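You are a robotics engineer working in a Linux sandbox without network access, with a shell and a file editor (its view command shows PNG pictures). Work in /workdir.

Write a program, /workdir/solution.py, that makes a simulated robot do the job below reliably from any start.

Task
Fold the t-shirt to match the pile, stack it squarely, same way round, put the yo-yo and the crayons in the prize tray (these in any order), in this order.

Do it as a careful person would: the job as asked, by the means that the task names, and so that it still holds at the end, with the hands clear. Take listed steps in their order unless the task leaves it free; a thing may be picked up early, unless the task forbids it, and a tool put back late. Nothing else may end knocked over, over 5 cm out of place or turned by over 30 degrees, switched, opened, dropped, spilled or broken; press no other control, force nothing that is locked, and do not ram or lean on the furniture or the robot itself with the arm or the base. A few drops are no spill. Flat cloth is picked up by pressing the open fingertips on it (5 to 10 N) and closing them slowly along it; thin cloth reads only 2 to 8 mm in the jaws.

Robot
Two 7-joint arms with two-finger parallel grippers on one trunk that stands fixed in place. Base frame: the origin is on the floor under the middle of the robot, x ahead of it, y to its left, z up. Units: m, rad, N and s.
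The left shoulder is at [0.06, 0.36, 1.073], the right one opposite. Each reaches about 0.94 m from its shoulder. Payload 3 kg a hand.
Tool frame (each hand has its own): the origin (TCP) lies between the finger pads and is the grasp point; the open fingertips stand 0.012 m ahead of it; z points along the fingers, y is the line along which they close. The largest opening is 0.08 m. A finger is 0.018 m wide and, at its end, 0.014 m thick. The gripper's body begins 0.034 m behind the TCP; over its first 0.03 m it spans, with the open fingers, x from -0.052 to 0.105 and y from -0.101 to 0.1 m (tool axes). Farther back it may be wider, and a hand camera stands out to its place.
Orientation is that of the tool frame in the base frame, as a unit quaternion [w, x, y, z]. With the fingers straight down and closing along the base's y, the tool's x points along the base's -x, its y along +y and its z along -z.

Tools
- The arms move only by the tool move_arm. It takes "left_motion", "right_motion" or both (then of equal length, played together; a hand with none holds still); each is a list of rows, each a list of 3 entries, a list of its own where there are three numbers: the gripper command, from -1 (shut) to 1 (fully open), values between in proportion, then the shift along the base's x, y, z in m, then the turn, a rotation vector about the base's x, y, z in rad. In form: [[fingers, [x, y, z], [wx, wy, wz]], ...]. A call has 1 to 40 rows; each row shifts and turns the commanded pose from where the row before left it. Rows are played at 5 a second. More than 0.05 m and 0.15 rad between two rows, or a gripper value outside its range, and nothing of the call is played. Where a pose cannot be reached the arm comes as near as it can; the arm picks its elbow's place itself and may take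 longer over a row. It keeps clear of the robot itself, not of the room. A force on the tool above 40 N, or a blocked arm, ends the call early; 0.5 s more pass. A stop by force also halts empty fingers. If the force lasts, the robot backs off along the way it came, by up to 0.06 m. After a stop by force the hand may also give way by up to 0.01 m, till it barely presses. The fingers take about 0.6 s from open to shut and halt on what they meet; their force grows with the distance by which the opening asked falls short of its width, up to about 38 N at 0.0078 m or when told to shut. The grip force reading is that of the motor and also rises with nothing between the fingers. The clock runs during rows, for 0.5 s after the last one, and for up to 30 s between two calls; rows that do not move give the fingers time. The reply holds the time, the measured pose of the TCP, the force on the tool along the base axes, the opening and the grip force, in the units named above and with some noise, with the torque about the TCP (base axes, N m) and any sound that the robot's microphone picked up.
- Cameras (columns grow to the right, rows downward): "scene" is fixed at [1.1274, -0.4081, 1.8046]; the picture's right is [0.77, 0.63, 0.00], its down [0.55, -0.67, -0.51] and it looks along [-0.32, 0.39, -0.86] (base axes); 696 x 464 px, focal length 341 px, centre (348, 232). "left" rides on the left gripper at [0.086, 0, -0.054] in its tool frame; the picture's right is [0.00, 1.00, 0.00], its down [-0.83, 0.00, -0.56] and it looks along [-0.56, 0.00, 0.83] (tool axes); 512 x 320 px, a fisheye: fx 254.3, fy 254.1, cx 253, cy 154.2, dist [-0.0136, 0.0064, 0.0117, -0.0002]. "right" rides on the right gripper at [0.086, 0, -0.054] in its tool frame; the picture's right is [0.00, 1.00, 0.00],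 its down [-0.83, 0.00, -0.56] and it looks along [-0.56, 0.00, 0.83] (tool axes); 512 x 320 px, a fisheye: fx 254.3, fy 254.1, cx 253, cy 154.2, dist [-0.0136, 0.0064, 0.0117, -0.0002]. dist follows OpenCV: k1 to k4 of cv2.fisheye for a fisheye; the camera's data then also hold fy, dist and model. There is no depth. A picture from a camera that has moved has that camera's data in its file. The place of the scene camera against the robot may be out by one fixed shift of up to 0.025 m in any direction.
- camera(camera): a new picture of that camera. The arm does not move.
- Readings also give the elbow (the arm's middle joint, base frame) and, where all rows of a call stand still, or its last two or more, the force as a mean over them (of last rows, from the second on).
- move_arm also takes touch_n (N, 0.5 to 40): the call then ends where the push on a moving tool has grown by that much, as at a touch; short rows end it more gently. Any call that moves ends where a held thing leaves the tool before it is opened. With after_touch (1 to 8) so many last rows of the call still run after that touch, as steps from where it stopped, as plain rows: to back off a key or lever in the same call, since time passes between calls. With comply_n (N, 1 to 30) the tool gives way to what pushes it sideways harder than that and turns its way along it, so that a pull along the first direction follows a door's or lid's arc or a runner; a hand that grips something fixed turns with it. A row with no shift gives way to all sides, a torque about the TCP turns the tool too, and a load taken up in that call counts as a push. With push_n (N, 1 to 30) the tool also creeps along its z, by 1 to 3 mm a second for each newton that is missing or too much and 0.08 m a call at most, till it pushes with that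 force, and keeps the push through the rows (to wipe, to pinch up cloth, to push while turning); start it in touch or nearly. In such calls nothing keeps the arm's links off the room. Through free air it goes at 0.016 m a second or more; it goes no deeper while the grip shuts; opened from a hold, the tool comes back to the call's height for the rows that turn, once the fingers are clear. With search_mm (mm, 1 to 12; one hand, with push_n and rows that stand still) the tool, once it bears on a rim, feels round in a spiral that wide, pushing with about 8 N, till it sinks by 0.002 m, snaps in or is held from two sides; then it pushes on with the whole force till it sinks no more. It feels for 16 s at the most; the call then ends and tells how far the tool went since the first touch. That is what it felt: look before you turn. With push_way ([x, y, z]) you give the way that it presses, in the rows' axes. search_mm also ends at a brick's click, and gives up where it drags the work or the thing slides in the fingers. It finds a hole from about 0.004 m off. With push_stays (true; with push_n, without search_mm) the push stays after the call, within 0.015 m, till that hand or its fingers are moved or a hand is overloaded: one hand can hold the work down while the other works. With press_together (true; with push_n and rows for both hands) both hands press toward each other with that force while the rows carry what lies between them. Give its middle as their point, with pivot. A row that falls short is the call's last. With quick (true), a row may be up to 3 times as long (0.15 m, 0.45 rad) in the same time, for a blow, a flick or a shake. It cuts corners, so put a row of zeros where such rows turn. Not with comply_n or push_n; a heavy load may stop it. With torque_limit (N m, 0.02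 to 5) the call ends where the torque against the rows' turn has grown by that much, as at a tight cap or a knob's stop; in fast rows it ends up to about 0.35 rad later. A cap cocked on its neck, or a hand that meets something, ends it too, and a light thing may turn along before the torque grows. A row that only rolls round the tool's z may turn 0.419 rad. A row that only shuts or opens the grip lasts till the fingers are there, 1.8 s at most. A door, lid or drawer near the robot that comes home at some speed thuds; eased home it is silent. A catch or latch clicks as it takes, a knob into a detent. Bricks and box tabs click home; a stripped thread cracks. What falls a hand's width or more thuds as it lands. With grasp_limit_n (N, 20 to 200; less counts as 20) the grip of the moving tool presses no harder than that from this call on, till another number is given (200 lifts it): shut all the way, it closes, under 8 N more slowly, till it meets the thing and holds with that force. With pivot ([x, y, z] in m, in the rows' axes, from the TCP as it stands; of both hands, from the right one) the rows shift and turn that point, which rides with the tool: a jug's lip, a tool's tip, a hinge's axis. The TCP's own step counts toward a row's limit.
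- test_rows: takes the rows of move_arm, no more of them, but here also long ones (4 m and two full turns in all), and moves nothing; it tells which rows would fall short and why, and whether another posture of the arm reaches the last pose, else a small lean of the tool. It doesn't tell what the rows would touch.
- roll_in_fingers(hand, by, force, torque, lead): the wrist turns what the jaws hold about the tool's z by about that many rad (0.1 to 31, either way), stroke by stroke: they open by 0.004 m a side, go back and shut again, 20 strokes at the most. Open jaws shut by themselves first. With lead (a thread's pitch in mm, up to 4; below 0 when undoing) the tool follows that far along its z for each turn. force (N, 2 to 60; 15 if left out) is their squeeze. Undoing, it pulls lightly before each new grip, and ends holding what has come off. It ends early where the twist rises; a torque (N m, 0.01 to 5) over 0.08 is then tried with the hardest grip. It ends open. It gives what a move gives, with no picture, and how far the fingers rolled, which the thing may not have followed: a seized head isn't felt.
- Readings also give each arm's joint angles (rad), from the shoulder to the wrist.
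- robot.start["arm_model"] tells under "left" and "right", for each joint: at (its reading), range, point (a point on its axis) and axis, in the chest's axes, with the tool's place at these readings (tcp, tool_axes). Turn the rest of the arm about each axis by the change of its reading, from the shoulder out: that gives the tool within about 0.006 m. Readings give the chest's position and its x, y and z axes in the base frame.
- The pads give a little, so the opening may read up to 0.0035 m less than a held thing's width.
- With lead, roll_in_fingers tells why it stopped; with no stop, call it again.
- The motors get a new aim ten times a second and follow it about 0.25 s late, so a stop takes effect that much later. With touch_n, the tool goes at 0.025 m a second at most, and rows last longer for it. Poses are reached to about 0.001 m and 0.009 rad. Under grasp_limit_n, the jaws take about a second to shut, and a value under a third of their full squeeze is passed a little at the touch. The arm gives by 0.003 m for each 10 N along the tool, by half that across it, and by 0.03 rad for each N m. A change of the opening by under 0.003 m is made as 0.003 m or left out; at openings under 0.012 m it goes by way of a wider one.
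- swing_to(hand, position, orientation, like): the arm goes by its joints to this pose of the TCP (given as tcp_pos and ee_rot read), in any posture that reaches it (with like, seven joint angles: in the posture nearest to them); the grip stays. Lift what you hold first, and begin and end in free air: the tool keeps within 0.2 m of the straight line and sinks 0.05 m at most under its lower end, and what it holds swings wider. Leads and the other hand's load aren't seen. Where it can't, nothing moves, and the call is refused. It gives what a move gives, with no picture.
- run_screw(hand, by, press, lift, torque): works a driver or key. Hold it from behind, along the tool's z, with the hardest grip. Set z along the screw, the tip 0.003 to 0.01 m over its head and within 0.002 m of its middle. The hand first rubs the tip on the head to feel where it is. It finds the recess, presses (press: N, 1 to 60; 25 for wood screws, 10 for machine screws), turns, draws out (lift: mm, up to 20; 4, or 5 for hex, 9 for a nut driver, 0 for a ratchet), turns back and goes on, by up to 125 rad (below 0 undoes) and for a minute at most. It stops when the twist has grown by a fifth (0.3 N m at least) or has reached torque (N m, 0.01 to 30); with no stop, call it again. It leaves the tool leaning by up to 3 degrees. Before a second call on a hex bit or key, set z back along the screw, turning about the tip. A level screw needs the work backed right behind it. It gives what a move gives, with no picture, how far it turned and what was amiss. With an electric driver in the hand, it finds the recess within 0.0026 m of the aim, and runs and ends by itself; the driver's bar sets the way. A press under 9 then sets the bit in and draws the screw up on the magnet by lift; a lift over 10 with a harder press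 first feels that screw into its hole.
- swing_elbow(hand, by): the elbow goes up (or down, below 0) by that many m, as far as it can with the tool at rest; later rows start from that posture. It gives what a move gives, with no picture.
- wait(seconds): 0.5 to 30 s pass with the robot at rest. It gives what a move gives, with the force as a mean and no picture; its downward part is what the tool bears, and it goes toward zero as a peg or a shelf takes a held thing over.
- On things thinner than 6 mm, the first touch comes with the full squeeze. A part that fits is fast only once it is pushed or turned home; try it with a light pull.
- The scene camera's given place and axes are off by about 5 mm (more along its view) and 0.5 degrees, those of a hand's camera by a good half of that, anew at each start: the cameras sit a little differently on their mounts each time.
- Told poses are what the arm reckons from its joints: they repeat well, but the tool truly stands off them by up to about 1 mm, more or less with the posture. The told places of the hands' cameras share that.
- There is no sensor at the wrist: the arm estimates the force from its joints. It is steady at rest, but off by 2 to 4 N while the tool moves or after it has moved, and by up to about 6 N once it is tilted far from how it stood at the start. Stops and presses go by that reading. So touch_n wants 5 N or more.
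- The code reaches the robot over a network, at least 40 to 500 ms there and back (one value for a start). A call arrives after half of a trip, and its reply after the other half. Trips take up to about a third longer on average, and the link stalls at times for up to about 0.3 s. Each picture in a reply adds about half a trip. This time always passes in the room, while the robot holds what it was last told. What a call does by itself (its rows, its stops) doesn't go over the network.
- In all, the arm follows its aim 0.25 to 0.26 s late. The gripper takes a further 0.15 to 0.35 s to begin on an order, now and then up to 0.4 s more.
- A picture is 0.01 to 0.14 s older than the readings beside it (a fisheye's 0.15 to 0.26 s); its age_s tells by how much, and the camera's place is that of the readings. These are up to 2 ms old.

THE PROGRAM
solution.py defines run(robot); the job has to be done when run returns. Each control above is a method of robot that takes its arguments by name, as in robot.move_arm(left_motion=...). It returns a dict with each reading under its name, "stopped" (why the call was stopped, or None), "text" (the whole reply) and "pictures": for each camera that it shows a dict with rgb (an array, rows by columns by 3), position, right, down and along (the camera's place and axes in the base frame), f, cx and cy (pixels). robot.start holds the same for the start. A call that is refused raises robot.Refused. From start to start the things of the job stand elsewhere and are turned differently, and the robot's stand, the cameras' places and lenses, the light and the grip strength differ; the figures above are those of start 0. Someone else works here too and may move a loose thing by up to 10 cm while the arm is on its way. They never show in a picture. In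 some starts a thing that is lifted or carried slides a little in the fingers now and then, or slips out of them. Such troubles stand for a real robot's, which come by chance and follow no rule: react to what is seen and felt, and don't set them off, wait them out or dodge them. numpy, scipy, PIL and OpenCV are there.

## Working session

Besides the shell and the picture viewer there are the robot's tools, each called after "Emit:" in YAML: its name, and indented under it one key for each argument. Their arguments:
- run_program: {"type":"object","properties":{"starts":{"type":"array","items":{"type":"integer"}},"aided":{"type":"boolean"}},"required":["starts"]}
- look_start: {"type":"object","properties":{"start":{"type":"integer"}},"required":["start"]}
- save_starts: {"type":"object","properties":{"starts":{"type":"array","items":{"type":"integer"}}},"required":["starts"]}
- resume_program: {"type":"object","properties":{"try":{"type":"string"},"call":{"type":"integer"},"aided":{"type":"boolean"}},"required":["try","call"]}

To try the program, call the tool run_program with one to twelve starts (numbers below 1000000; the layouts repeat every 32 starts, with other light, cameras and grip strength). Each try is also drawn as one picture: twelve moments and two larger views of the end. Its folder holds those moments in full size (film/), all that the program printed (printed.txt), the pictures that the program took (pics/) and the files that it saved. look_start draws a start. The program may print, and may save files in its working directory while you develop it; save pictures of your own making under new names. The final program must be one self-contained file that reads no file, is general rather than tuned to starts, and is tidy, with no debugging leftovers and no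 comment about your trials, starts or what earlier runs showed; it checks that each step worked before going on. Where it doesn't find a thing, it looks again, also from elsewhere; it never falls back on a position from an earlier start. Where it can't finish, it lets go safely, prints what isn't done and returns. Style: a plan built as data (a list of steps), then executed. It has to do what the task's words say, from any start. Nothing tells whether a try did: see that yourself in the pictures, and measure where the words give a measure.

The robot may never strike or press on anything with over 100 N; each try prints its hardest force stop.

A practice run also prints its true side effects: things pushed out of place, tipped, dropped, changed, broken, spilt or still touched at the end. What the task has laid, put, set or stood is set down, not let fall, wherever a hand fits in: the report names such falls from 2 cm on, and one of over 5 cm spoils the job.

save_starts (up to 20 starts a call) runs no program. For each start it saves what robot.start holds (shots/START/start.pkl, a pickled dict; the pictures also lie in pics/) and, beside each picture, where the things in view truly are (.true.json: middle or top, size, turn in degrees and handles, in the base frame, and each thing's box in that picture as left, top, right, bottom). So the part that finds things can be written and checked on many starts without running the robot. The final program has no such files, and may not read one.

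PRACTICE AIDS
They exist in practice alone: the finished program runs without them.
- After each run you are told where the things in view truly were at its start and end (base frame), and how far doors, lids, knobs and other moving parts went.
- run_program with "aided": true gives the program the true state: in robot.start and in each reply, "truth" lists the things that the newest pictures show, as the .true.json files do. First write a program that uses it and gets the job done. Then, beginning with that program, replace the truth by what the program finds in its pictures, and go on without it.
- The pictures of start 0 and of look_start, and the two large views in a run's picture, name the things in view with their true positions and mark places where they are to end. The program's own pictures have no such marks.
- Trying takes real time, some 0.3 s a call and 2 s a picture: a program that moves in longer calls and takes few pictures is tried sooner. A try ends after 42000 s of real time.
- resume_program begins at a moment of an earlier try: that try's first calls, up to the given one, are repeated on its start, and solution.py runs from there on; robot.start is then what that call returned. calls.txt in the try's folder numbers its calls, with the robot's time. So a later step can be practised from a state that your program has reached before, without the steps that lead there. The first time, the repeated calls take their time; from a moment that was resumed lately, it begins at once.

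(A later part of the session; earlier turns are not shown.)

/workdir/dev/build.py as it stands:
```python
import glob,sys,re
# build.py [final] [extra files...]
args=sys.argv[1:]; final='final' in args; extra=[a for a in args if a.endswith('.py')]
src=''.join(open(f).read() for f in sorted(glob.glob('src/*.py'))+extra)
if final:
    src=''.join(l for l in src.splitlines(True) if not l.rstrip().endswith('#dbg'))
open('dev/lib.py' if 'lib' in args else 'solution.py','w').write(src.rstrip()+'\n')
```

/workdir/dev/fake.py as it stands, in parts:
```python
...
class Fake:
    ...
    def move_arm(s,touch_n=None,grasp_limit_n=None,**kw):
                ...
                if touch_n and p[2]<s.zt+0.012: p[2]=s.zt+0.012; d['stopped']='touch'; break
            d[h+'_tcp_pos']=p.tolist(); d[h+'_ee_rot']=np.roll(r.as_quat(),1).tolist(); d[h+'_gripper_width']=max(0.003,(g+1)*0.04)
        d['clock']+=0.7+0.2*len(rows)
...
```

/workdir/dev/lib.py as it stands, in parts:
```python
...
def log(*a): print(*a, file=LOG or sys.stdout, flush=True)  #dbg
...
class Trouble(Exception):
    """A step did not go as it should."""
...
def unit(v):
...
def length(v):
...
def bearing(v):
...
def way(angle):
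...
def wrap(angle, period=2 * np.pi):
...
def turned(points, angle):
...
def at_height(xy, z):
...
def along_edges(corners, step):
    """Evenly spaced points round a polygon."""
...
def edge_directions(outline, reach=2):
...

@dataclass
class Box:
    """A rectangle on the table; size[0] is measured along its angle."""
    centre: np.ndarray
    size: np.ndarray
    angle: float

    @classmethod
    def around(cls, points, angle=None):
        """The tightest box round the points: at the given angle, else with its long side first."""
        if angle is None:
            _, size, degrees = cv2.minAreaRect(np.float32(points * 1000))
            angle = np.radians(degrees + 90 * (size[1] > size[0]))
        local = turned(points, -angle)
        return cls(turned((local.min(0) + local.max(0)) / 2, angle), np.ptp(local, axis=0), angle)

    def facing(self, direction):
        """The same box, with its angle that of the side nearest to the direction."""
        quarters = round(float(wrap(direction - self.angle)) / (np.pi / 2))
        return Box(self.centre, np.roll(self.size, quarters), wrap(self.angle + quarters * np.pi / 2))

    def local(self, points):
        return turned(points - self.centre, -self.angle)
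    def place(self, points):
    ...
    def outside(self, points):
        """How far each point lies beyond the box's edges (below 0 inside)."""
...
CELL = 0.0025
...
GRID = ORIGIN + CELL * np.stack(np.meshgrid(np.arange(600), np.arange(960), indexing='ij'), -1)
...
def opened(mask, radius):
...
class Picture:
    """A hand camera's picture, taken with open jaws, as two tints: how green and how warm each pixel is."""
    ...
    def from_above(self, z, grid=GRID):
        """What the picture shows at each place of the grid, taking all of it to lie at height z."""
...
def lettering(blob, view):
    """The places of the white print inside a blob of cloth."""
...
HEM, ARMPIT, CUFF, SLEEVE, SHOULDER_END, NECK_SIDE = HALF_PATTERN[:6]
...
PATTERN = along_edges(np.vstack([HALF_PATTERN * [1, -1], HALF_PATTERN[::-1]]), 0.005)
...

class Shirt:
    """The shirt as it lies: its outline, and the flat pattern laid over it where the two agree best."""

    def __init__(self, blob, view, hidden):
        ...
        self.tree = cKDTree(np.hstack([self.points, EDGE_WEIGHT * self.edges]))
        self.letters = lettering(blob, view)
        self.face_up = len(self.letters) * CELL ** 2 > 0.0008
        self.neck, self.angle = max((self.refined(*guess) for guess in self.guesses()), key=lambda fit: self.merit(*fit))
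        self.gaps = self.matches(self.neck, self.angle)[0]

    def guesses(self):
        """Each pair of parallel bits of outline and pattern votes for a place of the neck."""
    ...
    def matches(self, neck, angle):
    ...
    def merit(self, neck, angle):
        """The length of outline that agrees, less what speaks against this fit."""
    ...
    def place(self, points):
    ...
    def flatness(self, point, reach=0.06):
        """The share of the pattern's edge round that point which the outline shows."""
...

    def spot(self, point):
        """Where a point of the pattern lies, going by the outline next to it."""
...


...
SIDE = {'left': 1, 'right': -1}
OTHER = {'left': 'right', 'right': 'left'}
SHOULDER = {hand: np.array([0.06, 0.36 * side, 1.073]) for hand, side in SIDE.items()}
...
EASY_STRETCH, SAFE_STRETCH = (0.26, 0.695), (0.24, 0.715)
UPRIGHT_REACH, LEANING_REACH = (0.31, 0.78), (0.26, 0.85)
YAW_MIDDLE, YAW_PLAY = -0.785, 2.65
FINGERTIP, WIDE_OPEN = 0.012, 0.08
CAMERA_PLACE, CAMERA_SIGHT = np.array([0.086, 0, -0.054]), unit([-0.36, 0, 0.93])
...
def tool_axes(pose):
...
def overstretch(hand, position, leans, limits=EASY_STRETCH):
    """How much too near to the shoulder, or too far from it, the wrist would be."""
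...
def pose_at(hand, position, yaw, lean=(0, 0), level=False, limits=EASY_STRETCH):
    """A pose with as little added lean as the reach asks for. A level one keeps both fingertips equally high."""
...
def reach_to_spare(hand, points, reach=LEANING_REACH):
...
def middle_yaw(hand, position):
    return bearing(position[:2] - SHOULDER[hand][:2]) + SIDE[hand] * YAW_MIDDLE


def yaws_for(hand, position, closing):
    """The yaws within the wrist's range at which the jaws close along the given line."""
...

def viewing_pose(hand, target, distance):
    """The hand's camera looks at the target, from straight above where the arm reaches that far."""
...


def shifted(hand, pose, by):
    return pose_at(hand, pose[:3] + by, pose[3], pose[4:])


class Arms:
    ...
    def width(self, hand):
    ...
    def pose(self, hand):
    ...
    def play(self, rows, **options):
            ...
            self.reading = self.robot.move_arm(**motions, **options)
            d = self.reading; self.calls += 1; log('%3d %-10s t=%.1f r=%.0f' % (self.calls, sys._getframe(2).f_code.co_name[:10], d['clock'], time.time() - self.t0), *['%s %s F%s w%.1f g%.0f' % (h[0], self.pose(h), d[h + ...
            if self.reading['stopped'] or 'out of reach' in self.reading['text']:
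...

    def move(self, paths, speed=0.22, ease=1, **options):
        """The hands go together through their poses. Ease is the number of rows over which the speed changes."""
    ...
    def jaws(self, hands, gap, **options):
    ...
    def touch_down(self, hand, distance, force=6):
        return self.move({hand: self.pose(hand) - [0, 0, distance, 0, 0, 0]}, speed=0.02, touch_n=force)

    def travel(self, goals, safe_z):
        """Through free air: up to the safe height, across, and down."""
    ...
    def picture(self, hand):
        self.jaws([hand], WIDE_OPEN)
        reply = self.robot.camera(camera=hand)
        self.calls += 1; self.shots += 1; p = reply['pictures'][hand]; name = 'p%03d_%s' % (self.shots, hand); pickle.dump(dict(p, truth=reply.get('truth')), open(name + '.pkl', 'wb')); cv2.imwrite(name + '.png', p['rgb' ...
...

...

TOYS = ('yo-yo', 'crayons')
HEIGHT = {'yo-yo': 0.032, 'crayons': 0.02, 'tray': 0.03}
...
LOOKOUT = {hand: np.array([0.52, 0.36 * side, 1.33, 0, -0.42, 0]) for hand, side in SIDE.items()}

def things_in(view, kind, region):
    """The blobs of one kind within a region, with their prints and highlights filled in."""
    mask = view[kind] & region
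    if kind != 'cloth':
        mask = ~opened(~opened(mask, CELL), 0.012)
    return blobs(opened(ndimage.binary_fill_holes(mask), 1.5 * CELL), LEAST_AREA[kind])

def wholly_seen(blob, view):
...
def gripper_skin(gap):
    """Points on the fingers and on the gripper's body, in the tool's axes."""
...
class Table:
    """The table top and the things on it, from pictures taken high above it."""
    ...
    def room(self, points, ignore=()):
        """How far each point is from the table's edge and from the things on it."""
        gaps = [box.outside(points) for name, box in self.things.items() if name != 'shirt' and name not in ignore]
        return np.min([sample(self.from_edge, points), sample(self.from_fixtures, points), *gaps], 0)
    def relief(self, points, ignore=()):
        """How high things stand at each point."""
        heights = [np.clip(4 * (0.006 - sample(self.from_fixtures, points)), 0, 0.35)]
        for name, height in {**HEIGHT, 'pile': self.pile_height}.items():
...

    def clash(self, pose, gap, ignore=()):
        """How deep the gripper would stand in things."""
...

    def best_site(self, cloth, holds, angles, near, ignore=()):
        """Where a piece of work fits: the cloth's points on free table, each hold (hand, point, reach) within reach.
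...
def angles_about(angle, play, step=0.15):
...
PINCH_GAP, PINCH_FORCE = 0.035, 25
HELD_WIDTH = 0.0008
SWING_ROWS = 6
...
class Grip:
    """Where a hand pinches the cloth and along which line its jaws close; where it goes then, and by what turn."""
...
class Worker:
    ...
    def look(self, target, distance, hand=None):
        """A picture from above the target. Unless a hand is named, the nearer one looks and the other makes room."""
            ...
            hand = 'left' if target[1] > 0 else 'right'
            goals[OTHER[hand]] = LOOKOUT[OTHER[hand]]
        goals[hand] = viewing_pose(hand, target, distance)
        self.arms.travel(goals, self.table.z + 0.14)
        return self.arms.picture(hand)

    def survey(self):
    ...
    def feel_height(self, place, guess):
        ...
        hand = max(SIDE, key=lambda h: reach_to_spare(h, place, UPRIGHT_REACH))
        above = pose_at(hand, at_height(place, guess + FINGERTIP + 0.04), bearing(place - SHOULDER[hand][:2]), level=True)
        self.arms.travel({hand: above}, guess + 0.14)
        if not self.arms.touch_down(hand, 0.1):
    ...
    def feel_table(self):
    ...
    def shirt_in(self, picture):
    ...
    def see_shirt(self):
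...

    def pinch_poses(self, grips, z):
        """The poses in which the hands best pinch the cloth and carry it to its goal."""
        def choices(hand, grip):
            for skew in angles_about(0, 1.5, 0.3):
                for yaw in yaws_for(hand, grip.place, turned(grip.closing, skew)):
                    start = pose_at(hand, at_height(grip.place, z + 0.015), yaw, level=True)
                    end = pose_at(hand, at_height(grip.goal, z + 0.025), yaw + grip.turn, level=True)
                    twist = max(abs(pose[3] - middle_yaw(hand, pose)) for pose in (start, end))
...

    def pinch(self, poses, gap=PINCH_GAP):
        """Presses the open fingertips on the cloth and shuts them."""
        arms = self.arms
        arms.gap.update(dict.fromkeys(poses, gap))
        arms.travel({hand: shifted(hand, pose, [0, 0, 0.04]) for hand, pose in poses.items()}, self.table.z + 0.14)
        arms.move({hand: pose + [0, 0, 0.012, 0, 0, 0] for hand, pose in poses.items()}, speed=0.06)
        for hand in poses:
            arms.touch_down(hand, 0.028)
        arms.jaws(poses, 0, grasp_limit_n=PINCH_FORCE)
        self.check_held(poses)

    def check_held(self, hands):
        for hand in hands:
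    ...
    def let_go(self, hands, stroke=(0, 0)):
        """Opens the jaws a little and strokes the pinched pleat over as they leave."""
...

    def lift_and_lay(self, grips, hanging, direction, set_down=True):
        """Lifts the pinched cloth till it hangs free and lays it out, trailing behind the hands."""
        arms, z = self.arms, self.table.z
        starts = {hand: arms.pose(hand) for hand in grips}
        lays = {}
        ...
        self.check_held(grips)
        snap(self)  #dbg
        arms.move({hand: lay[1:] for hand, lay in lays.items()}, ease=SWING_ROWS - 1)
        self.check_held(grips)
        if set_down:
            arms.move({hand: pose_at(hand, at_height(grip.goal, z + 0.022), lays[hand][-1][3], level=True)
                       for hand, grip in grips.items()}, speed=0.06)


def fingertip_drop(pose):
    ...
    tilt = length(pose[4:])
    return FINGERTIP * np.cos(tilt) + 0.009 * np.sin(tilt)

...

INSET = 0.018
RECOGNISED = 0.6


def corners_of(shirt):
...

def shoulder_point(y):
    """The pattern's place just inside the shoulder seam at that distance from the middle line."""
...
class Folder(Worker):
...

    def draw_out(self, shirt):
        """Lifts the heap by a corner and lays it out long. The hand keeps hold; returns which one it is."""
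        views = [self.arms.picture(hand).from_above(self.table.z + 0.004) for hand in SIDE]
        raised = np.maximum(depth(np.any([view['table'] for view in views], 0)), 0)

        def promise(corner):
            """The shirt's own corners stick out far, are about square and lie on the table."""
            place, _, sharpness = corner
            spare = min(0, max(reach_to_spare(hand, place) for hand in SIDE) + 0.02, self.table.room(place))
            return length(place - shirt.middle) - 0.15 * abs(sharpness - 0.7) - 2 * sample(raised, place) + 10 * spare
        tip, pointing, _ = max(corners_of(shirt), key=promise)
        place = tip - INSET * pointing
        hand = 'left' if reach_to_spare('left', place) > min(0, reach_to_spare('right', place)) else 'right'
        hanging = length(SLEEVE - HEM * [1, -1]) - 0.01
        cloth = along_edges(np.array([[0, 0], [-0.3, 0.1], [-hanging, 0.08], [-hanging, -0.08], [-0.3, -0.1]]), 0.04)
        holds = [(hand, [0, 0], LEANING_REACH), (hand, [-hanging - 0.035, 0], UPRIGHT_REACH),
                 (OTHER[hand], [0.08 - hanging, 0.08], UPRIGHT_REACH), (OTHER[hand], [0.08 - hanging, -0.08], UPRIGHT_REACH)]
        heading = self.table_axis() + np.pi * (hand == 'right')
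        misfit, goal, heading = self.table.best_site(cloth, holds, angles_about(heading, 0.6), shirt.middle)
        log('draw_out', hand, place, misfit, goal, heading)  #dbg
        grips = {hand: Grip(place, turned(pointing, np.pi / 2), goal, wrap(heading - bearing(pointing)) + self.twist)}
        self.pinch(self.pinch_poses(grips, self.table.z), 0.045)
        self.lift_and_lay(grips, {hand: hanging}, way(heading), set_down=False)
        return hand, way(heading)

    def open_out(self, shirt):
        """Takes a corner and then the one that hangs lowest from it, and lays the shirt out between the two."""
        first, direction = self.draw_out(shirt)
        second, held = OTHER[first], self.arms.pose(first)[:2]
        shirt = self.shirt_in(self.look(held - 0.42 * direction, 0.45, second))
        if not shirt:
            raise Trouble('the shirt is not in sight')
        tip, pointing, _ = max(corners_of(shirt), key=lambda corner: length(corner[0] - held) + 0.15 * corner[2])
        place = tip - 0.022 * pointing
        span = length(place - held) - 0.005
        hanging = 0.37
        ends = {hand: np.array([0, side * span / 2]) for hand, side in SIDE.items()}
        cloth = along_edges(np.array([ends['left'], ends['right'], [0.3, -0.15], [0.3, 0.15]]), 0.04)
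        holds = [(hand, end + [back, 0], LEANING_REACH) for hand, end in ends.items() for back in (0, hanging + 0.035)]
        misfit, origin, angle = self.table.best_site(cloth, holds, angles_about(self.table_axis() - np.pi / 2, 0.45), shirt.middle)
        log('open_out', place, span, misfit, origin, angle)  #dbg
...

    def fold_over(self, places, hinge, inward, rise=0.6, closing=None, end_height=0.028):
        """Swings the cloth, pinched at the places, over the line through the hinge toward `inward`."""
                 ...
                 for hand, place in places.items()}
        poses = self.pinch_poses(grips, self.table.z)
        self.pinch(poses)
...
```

View /workdir/tmp/a.png

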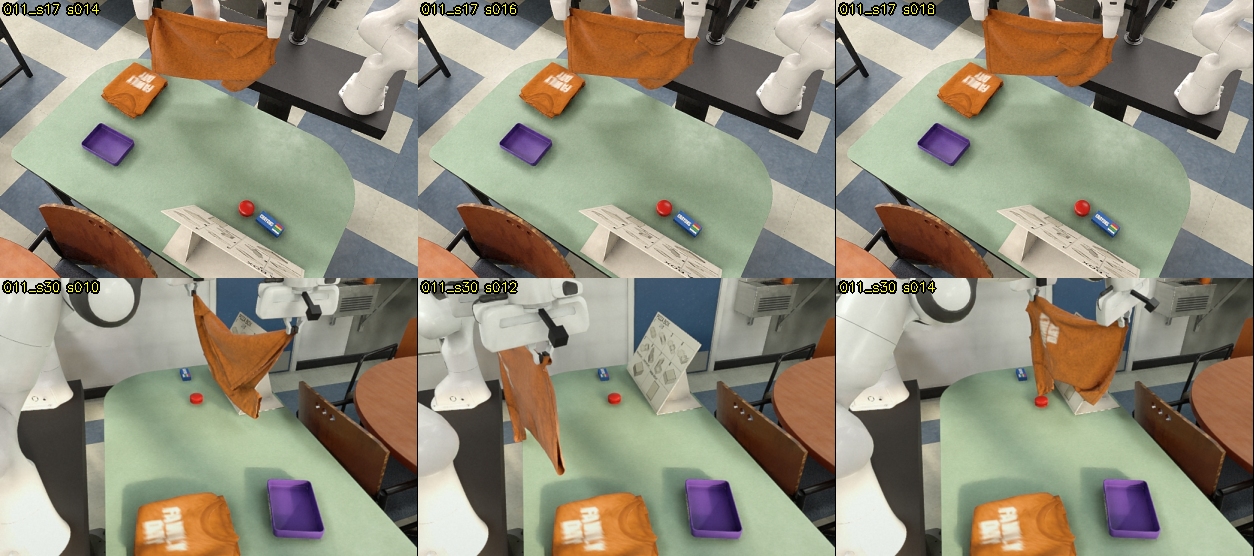

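```bash
cd /workdir && python3 - <<'E'
import re
def sub(f,a,b):
    s=open(f).read(); assert a in s,(f,a[:60]); open(f,'w').write(s.replace(a,b))
def between(f,a,b,new):
    s=open(f).read(); i=s.index(a); j=s.index(b,i) if b else len(s); open(f,'w').write(s[:i]+new+s[j:])
open('dev/ed.py','w').write('''def sub(f,a,b):
    f='/workdir/'+f; s=open(f).read(); assert a in s,(f,a[:60]); open(f,'w').write(s.replace(a,b))
def between(f,a,b,new):
    f='/workdir/'+f; s=open(f).read(); i=s.index(a); j=s.index(b,i) if b else len(s); open(f,'w').write(s[:i]+new+s[j:])
''')
between('src/c_arms.py','def viewing_pose','def shifted','''def viewing_pose(hand, target, height):
    """The hand's camera looks at the target from that height: from straight above, or as nearly as the arm reaches."""
    for share in np.arange(0, 0.7, 0.02):
        eye = target + at_height(share * (SHOULDER[hand] - target), height)
        lean = np.array([np.arctan2(target[0] - eye[0], height) + np.arcsin(CAMERA_SIGHT[0]), 0])
        position = eye - tool_axes(np.r_[eye, 0, lean]) @ CAMERA_PLACE
        if not overstretch(hand, position, lean, (0, EASY_STRETCH[1])):
            break
    return pose_at(hand, position, 0, lean)


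''')
sub('src/c_arms.py','(0.26, 0.85)','(0.22, 0.85)')
sub('src/c_arms.py',"if 'reach' in l or 'sound' in l or 'short' in l]","if 'reach' in l or 'sound' in l or 'thud' in l]")
sub('src/c_arms.py',"        self.jaws([hand], WIDE_OPEN)\n","        if self.width(hand) < WIDE_OPEN - 0.003:\n            self.jaws([hand], WIDE_OPEN)\n")
sub('src/d_table.py','''

def things_in''','''ASIDE = {hand: np.array([0.42, 0.58 * side, 1.25, 0, -0.2, 0]) for hand, side in SIDE.items()}


def things_in''')
sub('src/d_table.py',"np.clip(4 * (0.006 - sample","np.clip(2 * (0.01 - sample")
sub('src/d_table.py',"        mask = ~opened(~opened(mask, CELL), 0.012)\n","        mask = ~opened(~mask, 0.015)\n")
sub('src/d_table.py',"gaps = [box.outside(points) for name,","gaps = [box.outside(points) - 0.02 * (name == 'pile') for name,")
between('src/d_table.py','    def clash','    def best_site','''    def clash(self, pose, gap, ignore=(), shifts=np.zeros(3)):
        """How deep the gripper would stand in things, at the pose or at each shift from it."""
        skin = gripper_skin(gap) @ tool_axes(pose).T + pose[:3] + shifts[..., None, :]
        heights = self.relief(skin, ignore)
        return np.max((self.z + heights - skin[..., 2]) * (heights > 0), -1, initial=0)

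''')
sub('src/b_vision.py','''class Shirt:
''','''@dataclass
class Corner:
    """A corner of an outline. Its sharpness runs from 0 (none) over 0.7 (square) to 1."""
    index: int
    place: np.ndarray
    pointing: np.ndarray
    sharpness: float

    @property
    def grip(self):
        return self.place - self.pointing * np.interp(self.sharpness, (0.75, 0.95), (0.02, 0.035))


def corners_of(outline, trusted):
    pointing = (unit(outline - np.roll(outline, 7, 0)) + unit(outline - np.roll(outline, -7, 0))) / 2
    sharpness = (pointing * turned(edge_directions(outline, 7), -np.pi / 2)).sum(1)
    peaks = (sharpness == ndimage.maximum_filter1d(sharpness, 9, mode='wrap')) & (sharpness > 0.1) & trusted
    return [Corner(i, outline[i], unit(pointing[i]), sharpness[i]) for i in np.flatnonzero(peaks)]


class Shirt:
''')
sub('src/b_vision.py',"        self.letters = lettering(blob, view)\n","        self.corners, self.letters = corners_of(self.outline, self.true_edge), lettering(blob, view)\n")
sub('src/b_vision.py',"        self.gaps = self.matches(self.neck, self.angle)[0]\n","        self.gaps = self.matches(self.neck, self.angle)[0]\n        self.recognised = self.merit(self.neck, self.angle) > 0.55\n")
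sub('src/b_vision.py','''    def spot(self''','''    def corner_at(self, point, within):
        """The outline's corner that best stands for that corner of the pattern, if there is one."""
        near = [c for c in self.corners if c.sharpness > 0.4 and length(c.place - self.place(point)) < within]
        return min(near, key=lambda c: length(c.place - self.place(point)) - 0.05 * c.sharpness, default=None)

    def spot(self''')
sub('src/e_work.py',"= LOOKOUT[OTHER[hand]]","= ASIDE[OTHER[hand]]")
sub('src/e_work.py',"        goals[hand] = viewing_pose(hand, target, distance)\n","        goals[hand] = viewing_pose(hand, target, distance)\n        self.arms.gap[hand] = WIDE_OPEN\n")
sub('src/e_work.py',"self.arms.travel({hand: above}, guess + 0.14)","self.arms.travel({**ASIDE, hand: above}, guess + 0.14)")
sub('src/e_work.py',"guess + FINGERTIP + 0.04","guess + FINGERTIP + 0.03")
sub('src/c_arms.py',"speed=0.02, touch_n=force","speed=0.008, touch_n=force")
between('src/e_work.py','    def pinch(self','    def check_held','''    def pinch(self, poses, gap=PINCH_GAP):
        """Presses the open fingertips on the cloth and shuts them."""
        arms = self.arms
        arms.gap.update(dict.fromkeys(poses, gap))
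        arms.travel({hand: shifted(hand, pose, [0, 0, 0.05]) for hand, pose in poses.items()}, self.table.z + 0.14)
        arms.move(poses, speed=0.05, ease=2)
        arms.jaws(poses, 0, grasp_limit_n=PINCH_FORCE)
        self.check_held(poses)

''')
sub('src/e_work.py',"def pinch_poses(self, grips, z):","def pinch_poses(self, grips, layers=2, base=0.0):")
sub('src/e_work.py','''        def choices(hand, grip):
''','''        z = self.table.z + base + layers * LAYER

        def choices(hand, grip):
''')
sub('src/e_work.py',"z + 0.015), yaw, level=True)\n","z + FINGERTIP), yaw, level=True)\n                    start[2] = z + fingertip_drop(start)\n")
sub('src/e_work.py',"HELD_WIDTH = 0.0008","HELD_WIDTH, LAYER = 0.0008, 0.0007")
sub('src/e_work.py',"+ 0.009 * np.sin(tilt)","+ 0.007 * np.sin(tilt)")
sub('src/e_work.py','''        snap(self)  #dbg
        arms.move({hand: lay[1:] for hand, lay in lays.items()}, ease=SWING_ROWS - 1)
''','''        if len(grips) == 2:
            self.pull_taut()
        given = {hand: at_height(arms.pose(hand) - lays[hand][0], 0) for hand in grips}
        snap(self)  #dbg
        arms.move({hand: [shifted(hand, pose, given[hand]) for pose in lay[1:]] for hand, lay in lays.items()}, ease=SWING_ROWS - 1)
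''')
sub('src/e_work.py','''at_height(grip.goal, z + 0.022), lays[hand][-1][3], level=True)
                       for hand, grip in grips.items()}, speed=0.06)
''','''at_height(grip.goal, z + 0.022) + given[hand], lays[hand][-1][3], level=True)
                       for hand, grip in grips.items()}, speed=0.06)

    def pull_taut(self):
        """The hands draw apart till they feel the cloth between them."""
        if not self.taut: return  #dbg
        poses = {hand: self.arms.pose(hand) for hand in SIDE}
        apart = at_height(unit((poses['left'] - poses['right'])[:2]), 0)
        self.arms.move({hand: shifted(hand, pose, SIDE[hand] * 0.02 * apart) for hand, pose in poses.items()}, speed=0.01, touch_n=self.taut)
        log('   taut', [round(length((self.arms.pose(h) - poses[h])[:3]), 4) for h in SIDE])  #dbg
''')
sub('src/e_work.py',"def lift_and_lay(self, grips, hanging, direction, set_down=True):","def lift_and_lay(self, grips, hanging, direction, set_down=True, base=0.0):")
sub('src/e_work.py',"arms, z = self.arms, self.table.z\n","arms, z = self.arms, self.table.z + base\n")
between('src/f_fold.py','INSET = 0.018','def shoulder_point','INSET = 0.018\n\n\n')
between('src/f_fold.py','    def draw_out','    def fold_over','''    def draw_out(self, shirt):
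        """Lifts the heap by a corner and lays it out long. The hand keeps hold; returns it and the way it went."""
        def promise(corner):
            """The shirt's own corners stick out far and are about square; those on the near side are seen best."""
            spare = min(0, max(reach_to_spare(hand, corner.grip) for hand in SIDE), self.table.room(corner.grip))
            offset = corner.place - shirt.middle
            return length(offset) - 0.1 * offset[0] - 0.15 * abs(corner.sharpness - 0.7) + 10 * spare
        corner = max(shirt.corners, key=promise)
        hand = 'left' if reach_to_spare('left', corner.grip) > min(0, reach_to_spare('right', corner.grip)) else 'right'
        hanging = length(SLEEVE - HEM * [1, -1]) - 0.01
        cloth = along_edges(np.array([[0, 0], [-0.3, 0.1], [-hanging, 0.08], [-hanging, -0.08], [-0.3, -0.1]]), 0.04)
        holds = [(hand, [0, 0], LEANING_REACH), (hand, [-hanging - 0.035, 0], UPRIGHT_REACH),
                 (OTHER[hand], [0.08 - hanging, 0.08], UPRIGHT_REACH), (OTHER[hand], [0.08 - hanging, -0.08], UPRIGHT_REACH)]
        heading = self.table_axis() + np.pi * (hand == 'right')
        misfit, goal, heading = self.table.best_site(cloth, holds, angles_about(heading, 0.6), shirt.middle)
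        log('draw_out', hand, corner.grip, misfit, goal, heading)  #dbg
        turn = wrap(heading - bearing(corner.pointing)) + self.twist
        grips = {hand: Grip(corner.grip, turned(corner.pointing, np.pi / 2), goal, turn)}
        self.arms.travel({OTHER[hand]: ASIDE[OTHER[hand]]}, self.table.z + 0.14)
        self.pinch(self.pinch_poses(grips), 0.045)
        self.lift_and_lay(grips, {hand: hanging}, way(heading), set_down=False)
        return hand, way(heading)

    def plan_spread(self, places, closings, near):
        """Plans to lay the shirt out toward the robot between two of its corners."""
        span, hanging = places['left'] - places['right'], 0.37
        ends = {hand: np.array([0, side * (length(span) - 0.01) / 2]) for hand, side in SIDE.items()}
        cloth = along_edges(np.array([ends['left'] + [-0.02, 0.03], ends['right'] - [0.02, 0.03], [0.33, -0.17], [0.33, 0.17]]), 0.04)
        holds = [(hand, end + [back, 0], LEANING_REACH) for hand, end in ends.items() for back in (0, hanging + 0.035)]
        misfit, origin, angle = self.table.best_site(cloth, holds, angles_about(self.table_axis() - np.pi / 2, 0.45), near)
        log('spread', length(span), misfit, origin, angle)  #dbg
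        turn = wrap(angle + np.pi / 2 - bearing(span))
        grips = {hand: Grip(places[hand], closings[hand], origin + turned(ends[hand], angle), turn) for hand in SIDE}
        return grips, dict.fromkeys(SIDE, hanging), -way(angle)

    def open_out(self, shirt):
        """Takes a corner and then the one that hangs lowest from it, and lays the shirt out between the two."""
        first, direction = self.draw_out(shirt)
        second, held = OTHER[first], self.arms.pose(first)[:2]
        shirt = self.shirt_in(self.look(held - 0.42 * direction, 0.45, second))
        if not shirt:
            raise Trouble('the shirt is not in sight')
        corner = max(shirt.corners, key=lambda c: length(c.place - held) + 0.15 * c.sharpness)
        closings = dict.fromkeys(SIDE, turned(corner.pointing, np.pi / 2))
        self.lay(*self.plan_spread({first: held, second: corner.grip}, closings, shirt.middle), [second])

    def plan_lay(self, shirt, points, places, face_up, then):
        """Plans to take the shirt by two points of one side of its pattern and to lay it flat with the given face up.

        `then` are the two points (by the collar, by the hem) that the hands have to reach afterwards."""
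        side = np.sign(points[0][1])
        flip = np.array([1, 1 if face_up == shirt.face_up else -1])
        hanging = [abs(point[1]) + SLEEVE[1] - PINCH_GAP / 2 for point in points]
        cloth = PATTERN[::8].copy()
        cloth[:, 1] = side * np.minimum(side * cloth[:, 1], abs(points[1][1]))
        slack = unit(points[1] - points[0]) * (length(points[0] - points[1]) - length(places[0] - places[1]))
        points = [points[0], points[1] - slack]
        plans = []
        for hands in (('left', 'right'), ('right', 'left')):
            holds = []
            for hand, point, hang, later in zip(hands, points, hanging, then):
                holds += [(hand, point * flip, UPRIGHT_REACH), (hand, later * flip, UPRIGHT_REACH),
                          (hand, (point - [0, side * (hang + 0.05)]) * flip, LEANING_REACH)]
            heading = self.table_axis() + np.pi * (hands[0] == 'right')
            misfit, neck, angle = self.table.best_site(cloth * flip, holds, angles_about(heading, 0.6), shirt.middle)
            misfit += sum(10 * max(0, -reach_to_spare(hand, place)) for hand, place in zip(hands, places))
            misfit += 10 * max(0, SIDE[hands[0]] * (places[1] - places[0])[1] - 0.05)
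            direction = turned([0, side * flip[1]], angle)
            goals = [neck + turned(point * flip, angle) - direction * PINCH_GAP / 2 for point in points]
            turn = wrap(bearing(goals[0] - goals[1]) - bearing(places[0] - places[1]))
            grips = {hand: Grip(place, way(shirt.angle + np.pi / 2), goal, turn) for hand, place, goal in zip(hands, places, goals)}
            plans.append((misfit, grips, dict(zip(hands, hanging)), direction))
            log('plan_lay', hands, misfit, neck, angle, direction, slack)  #dbg
        return min(plans, key=lambda plan: plan[0])

    def lay(self, grips, hanging, direction, free_hands=SIDE):
        self.pinch(self.pinch_poses({hand: grips[hand] for hand in free_hands}))
        self.lift_and_lay(grips, hanging, direction)
        self.let_go(grips, 0.02 * direction)
        self.table.things['shirt'].centre = np.mean([grip.goal for grip in grips.values()], 0) - 0.16 * direction

    def plan_first_side(self, shirt, side):
        """Plans to pinch along a side's fold line and lay the shirt face down, so that this side falls onto its back."""
        points = [shoulder_point(side * self.half_width), np.array([HEM[0] + INSET, side * self.half_width])]
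        corner = shirt.corner_at(HEM * [1, side], 0.05)
        if not (shirt.face_up and corner and 0.55 < corner.sharpness < 0.82 and shirt.flatness(points[0], 0.045) > 0.75
                and shirt.flatness(SLEEVE * [1, side], 0.1) > 0.4):
            return None
        steps = np.arange(round((HEM[1] - self.half_width) / 0.005) + 7)
        hem = shirt.outline[(corner.index + side * steps) % len(shirt.outline)]
        if abs(unit(hem[-1] - hem[2]) @ way(shirt.angle)) > 0.4:
            return None
        places = [shirt.spot(points[0]), hem[-7] + INSET * way(shirt.angle)]
        return self.plan_lay(shirt, points, places, False, [SLEEVE * [1, -side], HEM * [1, -side]])

    def plan_flat(self, shirt, side):
        """Plans to take a shoulder and the hem's corner below it and lay the shirt flat, face up."""
        points = [shoulder_point(side * self.half_width), (HEM + [0.015, -0.015]) * [1, side]]
        corner = shirt.corner_at(HEM * [1, side], 0.09)
        if not (corner and shirt.flatness(points[0], 0.045) > 0.5):
            return None
        then = [shoulder_point(-side * self.half_width), np.array([HEM[0], -side * self.half_width])]
        return self.plan_lay(shirt, points, [shirt.spot(points[0]), corner.grip], True, then)

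    def plan_diagonal(self, shirt, side):
        """Plans to lay the shirt out between a sleeve's tip and the opposite corner of the hem."""
        corners = [shirt.corner_at(SLEEVE * [1, side], 0.07), shirt.corner_at(HEM * [1, -side], 0.06)]
        if not all(corners):
            return None
        corners = dict(zip(SIDE, sorted(corners, key=lambda c: -c.place[1])))
        spare = min(reach_to_spare(hand, corner.grip) for hand, corner in corners.items())
        return -spare, *self.plan_spread({hand: c.grip for hand, c in corners.items()},
                                         {hand: turned(c.pointing, np.pi / 2) for hand, c in corners.items()}, shirt.middle)

    def fold_first_side(self):
        for _ in range(6):
            shirt = self.see_shirt()
            for planner in (self.plan_first_side, self.plan_flat, self.plan_diagonal) if shirt.recognised else ():
                plans = [plan for side in (1, -1) if (plan := planner(shirt, side)) and plan[0] < 0.6]
                if plans:
                    log('DO', planner.__name__)  #dbg
                    self.lay(*min(plans, key=lambda plan: plan[0])[1:])
                    if planner == self.plan_first_side:
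                        return
                    break
            else:
                self.open_out(shirt)
        raise Trouble('the shirt would not lie flat')

''')
sub('src/f_fold.py',"closing=None, end_height=0.028):","closing=None, end_height=0.028, layers=2):")
sub('src/f_fold.py',"poses = self.pinch_poses(grips, self.table.z)","poses = self.pinch_poses(grips, layers)")
E
cat > src/g_toys.py <<'E'


# ---------------------------------------------------------------- the toys

TOY_FORCE = 20
TRAY_FLOOR = 0.004
CARRY_HEIGHT = 0.042


class ToyHandler(Folder):
    def locate(self, name, picture):
        """Updates a thing's place from a picture that shows the whole of it."""
        view = picture.from_above(self.table.z + 0.7 * HEIGHT[name])
        found = [blob for blob in things_in(view, name, self.table.from_edge > -0.02)[:1] if wholly_seen(blob, view)]
        if found:
            self.table.things[name] = Box.around(GRID[found[0]])
            log('   found', name, self.table.things[name]); draw(self, picture, None, along_edges(self.table.things[name].corners(), 0.008), 0.7 * HEIGHT[name], self.table.things[name].centre, (150, 120))  #dbg
        return bool(found)

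    def find(self, name):
        last, extent = self.table.things[name].centre, Box.around(GRID[self.table.top]).facing(0)
        sweep = [(extent.place(extent.size * share), 0.55) for share in product((0.1, -0.2), (0.25, 0, -0.25))]
        for target, height in [(last, 0.32), (last + [0.05, 0], 0.55), *sweep]:
            if self.locate(name, self.look(target, height)):
                if length(self.table.things[name].centre - target) > 0.04 or height > 0.4:
                    self.locate(name, self.look(self.table.things[name].centre, 0.32))
                return self.table.things[name]
        raise Trouble(f'the {name} is not in sight')

    def grasps(self, name, hand):
        """For each tilt of the hand, the best way to take the toy across its width: (cost, tilt, pose)."""
        toy, found = self.table.things[name], []
        closings = way(np.arange(0, np.pi, np.pi / 12) if name == 'yo-yo' else np.array([toy.angle + np.pi / 2]))
        yaws = np.concatenate([yaws_for(hand, toy.centre, closing) for closing in closings])
        position = at_height(toy.centre, self.table.z + 0.018)
        for tilt in np.arange(-0.8, 0.45, 0.1):
            poses = [np.r_[position, yaw, tilt * way(yaw)] for yaw in yaws if not overstretch(hand, position, tilt * way(yaw))]
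            costs = [10 * self.table.clash(pose, WIDE_OPEN, [name]) + 0.004 * abs(pose[3] - middle_yaw(hand, pose)) for pose in poses]
            if poses:
                found.append((min(costs) + 0.03 * abs(tilt), tilt, poses[np.argmin(costs)]))
        return found

    def plan_carry(self, name, places, misfit, floor):
        """The best (cost, hand, pose to take, pose to put) for moving a toy to one of the places, keeping it level.

        misfit(places, corners) rates the places, given the toy's corners about its middle."""
        toy, plans = self.table.things[name], []
        for hand in SIDE:
            for (cost, tilt, take), twist in product(self.grasps(name, hand), np.arange(-2.4, 2.5, 0.15)):
                yaw = middle_yaw(hand, places.mean(0)) + twist
                put = np.r_[0, 0, take[2] + floor, yaw, tilt * way(yaw)]
                rim = way(np.arange(8) * np.pi / 4) * toy.size[1] / 2 if name == 'yo-yo' else along_edges(toy.corners(), 0.02) - toy.centre
                costs = cost + misfit(places, turned(rim, yaw - take[3])) + 0.002 * abs(yaw - take[3])
                costs += 10 * (overstretch(hand, at_height(places, put[2]), put[4:]) > 0)
                costs += 10 * (np.abs(yaw - middle_yaw(hand, places)) > YAW_PLAY)
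                best = np.argsort(costs)[:25]
                if costs[best[0]] < min([1] + [plan[0] for plan in plans]):
                    costs = costs[best] + 10 * self.table.clash(put, toy.size[1] + 0.008, [name], at_height(places[best], 0))
                    plans.append((costs.min(), hand, take, np.r_[places[best[costs.argmin()]], put[2:]]))
        return min(plans, key=lambda plan: plan[0], default=None)

    def carry(self, name, hand, take, put):
        arms, toy = self.arms, self.table.things[name]
        log('carry', name, hand, take, put)  #dbg
        arms.gap[hand] = WIDE_OPEN
        arms.travel({OTHER[hand]: ASIDE[OTHER[hand]]}, self.table.z + 0.14)
        arms.travel({hand: shifted(hand, take, -0.08 * tool_axes(take)[:, 2])}, self.table.z + 0.14)
        if not self.locate(name, arms.picture(hand)) or length(self.table.things[name].centre - toy.centre) > 0.012:
            raise Trouble(f'the {name} has moved')
        arms.move({hand: take}, speed=0.06, ease=2)
        arms.jaws([hand], 0, grasp_limit_n=TOY_FORCE)
        if abs(arms.width(hand) - toy.size[1]) > 0.015:
            raise Trouble(f'the {name} is not in the jaws')
        arms.move({hand: [pose + [0, 0, CARRY_HEIGHT, 0, 0, 0] for pose in (take, put)]}, speed=0.15, ease=2)
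        arms.move({hand: put + [0, 0, 0.006, 0, 0, 0]}, speed=0.025, touch_n=8)
        arms.touch_down(hand, arms.pose(hand)[2] - put[2] + 0.001)
        arms.jaws([hand], arms.width(hand) + 0.01)
        arms.move({hand: shifted(hand, arms.pose(hand), [0, 0, 0.06])}, speed=0.1)
        self.table.things[name] = Box(put[:2], toy.size, toy.angle + put[3] - take[3])

    def clear_work_area(self):
        """Moves aside any toy that lies where the shirt is to be spread."""
        size = np.array([0.42, 0.56])
        cloth = along_edges(Box(np.zeros(2), size, 0).corners(), 0.04)
        holds = [(hand, [ahead, 0.22 * side], LEANING_REACH) for hand, side in SIDE.items() for ahead in (-0.19, 0.19)]
        holds += [(hand, [0, 0], LEANING_REACH) for hand in SIDE]
        _, centre, angle = self.table.best_site(cloth, holds, [self.table_axis() - np.pi / 2], self.table.things['pile'].centre, TOYS)
        area, heap = Box(centre, size, angle), self.table.things['shirt']
        places = GRID[::8, ::8][self.table.from_edge[::8, ::8] > 0.05]
        places = places[heap.outside(places) > 0.08]
        for name in TOYS:
            toy = self.table.things[name]
            if area.outside(toy.corners()).min() < 0.01:
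                toy = self.find(name)

                def misfit(spots, rim):
                    outline = spots[:, None] + rim
                    return (np.maximum(0.06 - area.outside(outline).min(1), 0) + 0.03 * length(spots - toy.centre)
                            + 3 * np.maximum(0.035 - self.table.room(outline, [name]).min(1), 0))
                plan = self.plan_carry(name, places, misfit, 0)
                log('park', name, area, plan)  #dbg
                if plan:
                    self.carry(name, *plan[1:])
E
sed -i 's/return bearing(position\[:2\] - SHOULDER/return bearing(position[..., :2] - SHOULDER/' src/c_arms.py
cat > dev/e5.py <<'E'


def run(robot):
    try: main(robot)
    except Trouble as e: print('trouble', e); log('trouble', e)
def budget(w, t=2300):
    if time.time() - w.arms.t0 > t: raise Trouble('budget')
def see_box(w, centre, direction, h=0.42):
    s = w.shirt_in(w.look(centre, h))
    core = Box.around(GRID[opened(s.blob, 0.05)]).facing(direction)
    log('   box', core, Box.around(s.outline, core.angle))
    pickle.dump((w.table.__dict__ | {'things': {n: (b.centre, b.size, b.angle) for n, b in w.table.things.items()}}, core.centre, core.angle), open('state%d.pkl' % w.arms.calls, 'wb'))
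    return core
def to_strip(w, k):
    w.twist = (np.pi / 2, np.pi / 4)[k % 2]; w.taut = (5, 5, 7, 7)[k % 4]; w.half_width = half = 0.104
    w.survey(); w.feel_table(); w.table.pile_height = 0.041
    for _ in range(3):
        try: w.clear_work_area(); break
        except Trouble as e:
            log('trouble', e)
            if 'moved' not in str(e): raise
    see = w.see_shirt
    def see2(): s = see(); budget(w, 1700); return s
    w.see_shirt = see2
    w.fold_first_side()
    s = see()
    sg = max((1, -1), key=lambda g: s.flatness(SLEEVE * [1, g], 0.1) + s.flatness(HEM * [1, g]))
    c = s.corner_at(HEM * [1, sg], 0.06)
    hem = c.place + turned([INSET, -0.014 * sg], s.angle) if c else s.spot((HEM + [INSET, -0.014]) * [1, sg])
    pl = sorted([s.spot((SLEEVE + [-0.006, -0.026]) * [1, sg]), hem], key=lambda p: -p[1])
    w.fold_over(dict(zip(SIDE, pl)), s.place([0, sg * half]), turned([0, -sg], s.angle))
    return see_box(w, s.place([-0.235, 0]), s.angle)
def pair(box, end, inset=(0.02, 0.022)):
    return [box.place((box.size / 2 - inset) * [end, sg]) for sg in (1, -1)]
def hem_over(w, strip):
    pl = pair(strip, -1); goal = pair(strip, 1)
    order = max(((0, 1), (1, 0)), key=lambda o: min(reach_to_spare(h, p[i]) for h, i in zip(SIDE, o) for p in (pl, goal)) + 0.3 * (pl[o[0]] - pl[o[1]])[1])
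    hinge = strip.place([strip.size[0] / 2 - 0.244, 0])
    w.fold_over({h: pl[i] for h, i in zip(SIDE, order)}, hinge, way(strip.angle), rise=0.55, end_height=0.036, layers=4)
    return see_box(w, hinge + 0.12 * way(strip.angle), strip.angle, 0.35)
def turn_over(w, b, target, end):
    src = pair(b, end)[::-1]; dst = pair(Box(target.centre, b.size, target.angle), end)
    turn = wrap(bearing(dst[0] - dst[1]) - bearing(src[0] - src[1])); d = end * way(target.angle)
    grips = {h: Grip(p, way(b.angle), q - 0.012 * d, turn) for h, p, q in zip(SIDE, src, dst)}
    w.taut = 0
    w.pinch(w.pinch_poses(grips, 8)); w.lift_and_lay(grips, dict.fromkeys(SIDE, 0.215), d, base=0.006); w.let_go(grips, 0.02 * d)
    return see_box(w, target.centre, target.angle, 0.35)
def one_hand(w, b, mode):
    pile = w.table.things['pile'].facing(0); h = 'right'; z = w.table.z
    sgn = {'corner': (-1, -1), 'side': (0, -1), 'fold': (-1, 0)}[mode[0]]
    loc = (b.size / 2 - 0.022) * sgn; d = turned(unit(loc), pile.angle)
    g = {h: Grip(b.place(loc), turned(unit(loc), b.angle), pile.place(loc) - 0.012 * d, wrap(pile.angle - b.angle))}
    w.arms.travel({'left': ASIDE['left']}, z + 0.14)
    P = w.pinch_poses(g, 8); w.pinch(P); p = P[h]; G = g[h]
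    if mode[1] == 'lift': w.lift_and_lay(g, {h: 2 * length(loc) + 0.01}, d, base=0.047)
    else:
        w.arms.move({h: [pose_at(h, at_height(G.place + f * (G.goal - G.place), z + up), p[3] + f * G.turn, level=True) for f, up in ((0.05, 0.085), (0.95, 0.085), (1, 0.07))]}, speed=0.1, ease=2)
    w.let_go(g, 0.02 * d)
    draw(w, w.look(pile.centre, 0.39), None, along_edges(pile.corners(), 0.008), 0.05, pile.centre, tag=str(mode))
def main(robot):
    st = int(os.getcwd().split('start')[-1]); k = STARTS.index(st) if st in STARTS else 0
    w = ToyHandler(robot)
    b = hem_over(w, to_strip(w, k))
    mode = (('corner', 'drag'), ('side', 'drag'), ('fold', 'lift'), ('corner', 'lift'))[(k + k // 4) % 4]
    pile = w.table.things['pile'].facing(0)
    budget(w)
    b = turn_over(w, b, Box(pile.centre + [0.12 if mode == ('corner', 'drag') else 0.02, 0.31], pile.size, pile.angle), (-1, 1)[k % 3 == 2])
    budget(w, 2500)
    one_hand(w, b, mode)
STARTS = [24, 56, 32, 50, 25, 17, 19, 9, 30, 22]
E
python3 dev/build.py lib dev/e5.py && mkdir -p tmp/f_start24 && cat > dev/t_fake.py <<'E'
import sys,os,time
sys.path.insert(0,'/workdir/dev')
import lib
from lib import *
from fake import Fake
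a='runs/011_start17/';b='runs/011_start30/'
import glob
g=lambda d,*n:[glob.glob('/workdir/'+d+'p%03d*.pkl'%i)[0][9:] for i in n]
r=Fake(17,g(a,1,2,3,4,3,3,3,3,5,9,11,19)+g(b,15,16),0.732)
os.chdir('tmp/f_start24'); t=time.time()
lib.Worker.see_shirt=lambda self:self.shirt_in(self.look(self.table.things['shirt'].centre,.6))
run(r)
print(time.time()-t)
E
python3 dev/t_fake.py 2>&1 | grep -v "^ *[0-9]* [a-z_]* *t=" | sed 's/np.float64//g;s/array//g' | cut -c1-330
```

```text
  2 p001_left
  3 p002_right
  5 p003_left
  7 p004_right
survey 0.7450000000000002 {'crayons': Box(centre=([0.719, 0.232]), size=([0.092, 0.046]), angle=(1.3521273654817985)), 'tray': Box(centre=([ 0.721, -0.435]), size=([0.166, 0.119]), angle=(1.5232132281242874)), 'pile': Box(centre=([ 0.45, -0.49]), size=([0.234, 0.206]), angle=(3.0509327911290978)), 'shirt': Box(centre=([0.512, 0.
table z 0.732
 12 p005_left
   found yo-yo Box(centre=([0.713, 0.144]), size=([0.05 , 0.047]), angle=(3.141592653589793))
park yo-yo Box(centre=([ 0.52, -0.03]), size=([0.42, 0.56]), angle=(-0.045423141868500494)) ((0.013217906618800492), 'left', ([ 0.713,  0.144,  0.75 , -0.785,  0.141, -0.141]), ([ 0.72 ,  0.34 ,  0.75 , -0.809,  0.138, -0.145]))
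carry yo-yo left [ 0.713  0.144  0.75  -0.785  0.141 -0.141] [ 0.72   0.34   0.75  -0.809  0.138 -0.145]
 15 p006_left
   found yo-yo Box(centre=([0.713, 0.144]), size=([0.05 , 0.047]), angle=(3.141592653589793))
trouble the yo-yo is not in the jaws
trouble the yo-yo is not in the jaws
trouble the yo-yo is not in the jaws
4.491662979125977
```

```bash
cd /workdir && sed -i "s/max(0.003,(g+1)\*0.04)/max(0.045 if grasp_limit_n==20 else 0.003,(g+1)*0.04)/" dev/fake.py && python3 dev/t_fake.py 2>&1 | grep -v "^ *[0-9]* [a-z_]* *t=" | sed 's/np.float64//g;s/array//g' | cut -c1-250 | tail -n +13
```

```text
 24 p007_left
   found crayons Box(centre=([0.724, 0.235]), size=([0.096, 0.048]), angle=(1.3521273654817985))
park crayons Box(centre=([ 0.52, -0.03]), size=([0.42, 0.56]), angle=(-0.045423141868500494)) ((0.19762827728859061), 'left', ([ 0.724,  0.235,  0.75 , -1.789,  0.065,  0.293]), ([ 0.64 ,  0.38 ,  0.75 , -1.709,  0.041,  0.297]))
carry crayons left [ 0.724  0.235  0.75  -1.789  0.065  0.293] [ 0.64   0.38   0.75  -1.709  0.041  0.297]
 27 p008_left
   found crayons Box(centre=([0.724, 0.235]), size=([0.096, 0.048]), angle=(1.3521273654817985))
 36 p009_left
draw_out left [0.392 0.266] 0.002370219000315243 [0.535 0.435] 1.525373184926396
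   pinch cost 0.06875925258222582
 45 p011_right
spread 0.48727523007689544 0.025454800723338028 [ 0.385 -0.075] 0.2545768581314995
   pinch cost 0.11150893396762523
   taut [(0.02), (0.02)]
 57 p013_right
draw_out left [0.319 0.146] 0.0019913549341187033 [0.46  0.345] 1.525373184926396
   pinch cost 0.14449883383044151
 66 p015_right
spread 0.6774230037182363 0.06381897521815216 [0.37 0.  ] 0.1045768581314995
   pinch cost 0.053320448477111974
   taut [(0.02), (0.02)]
 78 p017_left
plan_lay ('left', 'right') 0.03414901595303697 [0.415 0.135] 1.975373184926396 [-0.919 -0.394] [-0.032 -0.004]
plan_lay ('right', 'left') 2.858709372014873 [ 0.61  -0.225] 4.8169658385161895 [0.995 0.104] [-0.032 -0.004]
DO plan_flat
   pinch cost 0.1088296771698383
   taut [(0.02), (0.02)]
 90 p019_right
draw_out left [ 0.474 -0.268] 0.0015914376614496392 [0.46  0.345] 1.525373184926396
   pinch cost 0.23645333587666328
 99 p021_right
spread 0.6071506784380294 0.03264687446367437 [ 0.415 -0.03 ] 0.2545768581314995
   pinch cost 0.06660889392912135
   taut [(0.02), (0.02)]
111 p023_left
draw_out left [ 0.474 -0.268] 0.0015914376614496392 [0.46  0.345] 1.525373184926396
   pinch cost 0.23645333587666328
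120 p025_right
spread 0.6071506784380294 0.03264687446367437 [ 0.415 -0.03 ] 0.2545768581314995
   pinch cost 0.06660889392912135
   taut [(0.02), (0.02)]
132 p027_left
draw_out left [ 0.474 -0.268] 0.0015914376614496392 [0.46  0.345] 1.525373184926396
   pinch cost 0.23645333587666328
141 p029_right
spread 0.6071506784380294 0.03264687446367437 [ 0.415 -0.03 ] 0.2545768581314995
   pinch cost 0.06660889392912135
   taut [(0.02), (0.02)]
trouble the shirt would not lie flat
trouble the shirt would not lie flat
17.044359922409058
```

```bash
cd /workdir && sed -i "s/TOYS = ('yo-yo', 'crayons')/TOYS = ('crayons', 'yo-yo')/" src/d_table.py && python3 dev/build.py lib dev/e5.py && cat > dev/t_state.py <<'E'
import sys,os,glob,pickle
sys.path.insert(0,'/workdir/dev')
import lib
from lib import *
from fake import Fake
lib.log=lambda *a:None; lib.draw=lambda *a,**k:None
def load(d):
    fs=sorted(glob.glob(d+'/p*.pkl')); z=[float(l.split()[-1]) for l in open(d+'/log.txt') if l.startswith('table z')][0]
    w=ToyHandler(Fake(24,[],z)); w.table=Table([Picture(pickle.load(open(f,'rb'))) for f in fs[:4]],z); w.table.pile_height=.041; w.half_width=.104
    return w,fs
if __name__=='__main__':
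  for d in sys.argv[1:]:
    w,fs=load(d); out=[]
    for k in TOYS: w.table.things.pop(k)
    for f in fs[5:]:
        if not os.path.exists(d+'/o'+os.path.basename(f)[1:4]+'.png'): continue
        s=w.shirt_in(Picture(pickle.load(open(f,'rb'))))
        if s.recognised: out.append(os.path.basename(f)[1:4]+':'+','.join('%s%d=%.2f'%(p.__name__[5:9],sg,r[0]) for p in (w.plan_first_side,w.plan_flat,w.plan_diagonal) for sg in(1,-1) if (r:=p(s,sg))))
    print(d[5:],*out)
E
python3 dev/t_state.py runs/011_*; sed -i 's/3,3,3,3,5,9,11,19)/3,3,3,3,5,9,13,19)/' dev/t_fake.py;  python3 dev/t_fake.py 2>&1 | grep -v "^ *[0-9]* [a-z_]* *t=" | sed 's/np.float64//g;s/array//g' | cut -c1-200 | grep -v "p0\|taut\|found" | tail -n 22
```

```text
011_start17 011: 012:flat-1=0.00,diag1=-0.12 013: 015:flat1=0.02,flat-1=0.00 017:flat1=0.02,flat-1=0.00 019:firs1=0.00,flat1=0.02,flat-1=0.00
011_start19 011:diag-1=-0.09
011_start20 011:
011_start22 011:
011_start24 011:
011_start25 011:diag-1=-0.12
011_start30 011: 013:flat1=0.02,flat-1=0.01,diag1=-0.14 015:flat-1=0.03
011_start32
011_start49 011: 017:flat1=0.01 018:flat1=0.01,diag-1=-0.12 020:flat1=0.01,diag-1=-0.10 022:flat1=0.01,diag-1=-0.10
011_start50 011:flat-1=0.01 012:flat-1=0.01
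011_start56 011: 012:
011_start9
   pinch cost 0.1450645233156445
spread 0.6774230037182363 0.06381897521815216 [0.37 0.  ] 0.1045768581314995
   pinch cost 0.053320448477111974
plan_lay ('left', 'right') 0.03414901595303697 [0.415 0.135] 1.975373184926396 [-0.919 -0.394] [-0.032 -0.004]
plan_lay ('right', 'left') 2.858709372014873 [ 0.61  -0.225] 4.8169658385161895 [0.995 0.104] [-0.032 -0.004]
DO plan_flat
   pinch cost 0.1088296771698383
draw_out left [ 0.474 -0.268] 0.0015914376614496392 [0.46  0.345] 1.525373184926396
   pinch cost 0.23645333587666328
spread 0.6071506784380294 0.03264687446367437 [ 0.415 -0.03 ] 0.2545768581314995
   pinch cost 0.06660889392912135
draw_out left [ 0.474 -0.268] 0.0015914376614496392 [0.46  0.345] 1.525373184926396
   pinch cost 0.23645333587666328
spread 0.6071506784380294 0.03264687446367437 [ 0.415 -0.03 ] 0.2545768581314995
   pinch cost 0.06660889392912135
draw_out left [ 0.474 -0.268] 0.0015914376614496392 [0.46  0.345] 1.525373184926396
   pinch cost 0.23645333587666328
spread 0.6071506784380294 0.03264687446367437 [ 0.415 -0.03 ] 0.2545768581314995
   pinch cost 0.06660889392912135
trouble the shirt would not lie flat
trouble the shirt would not lie flat
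16.122883796691895
```

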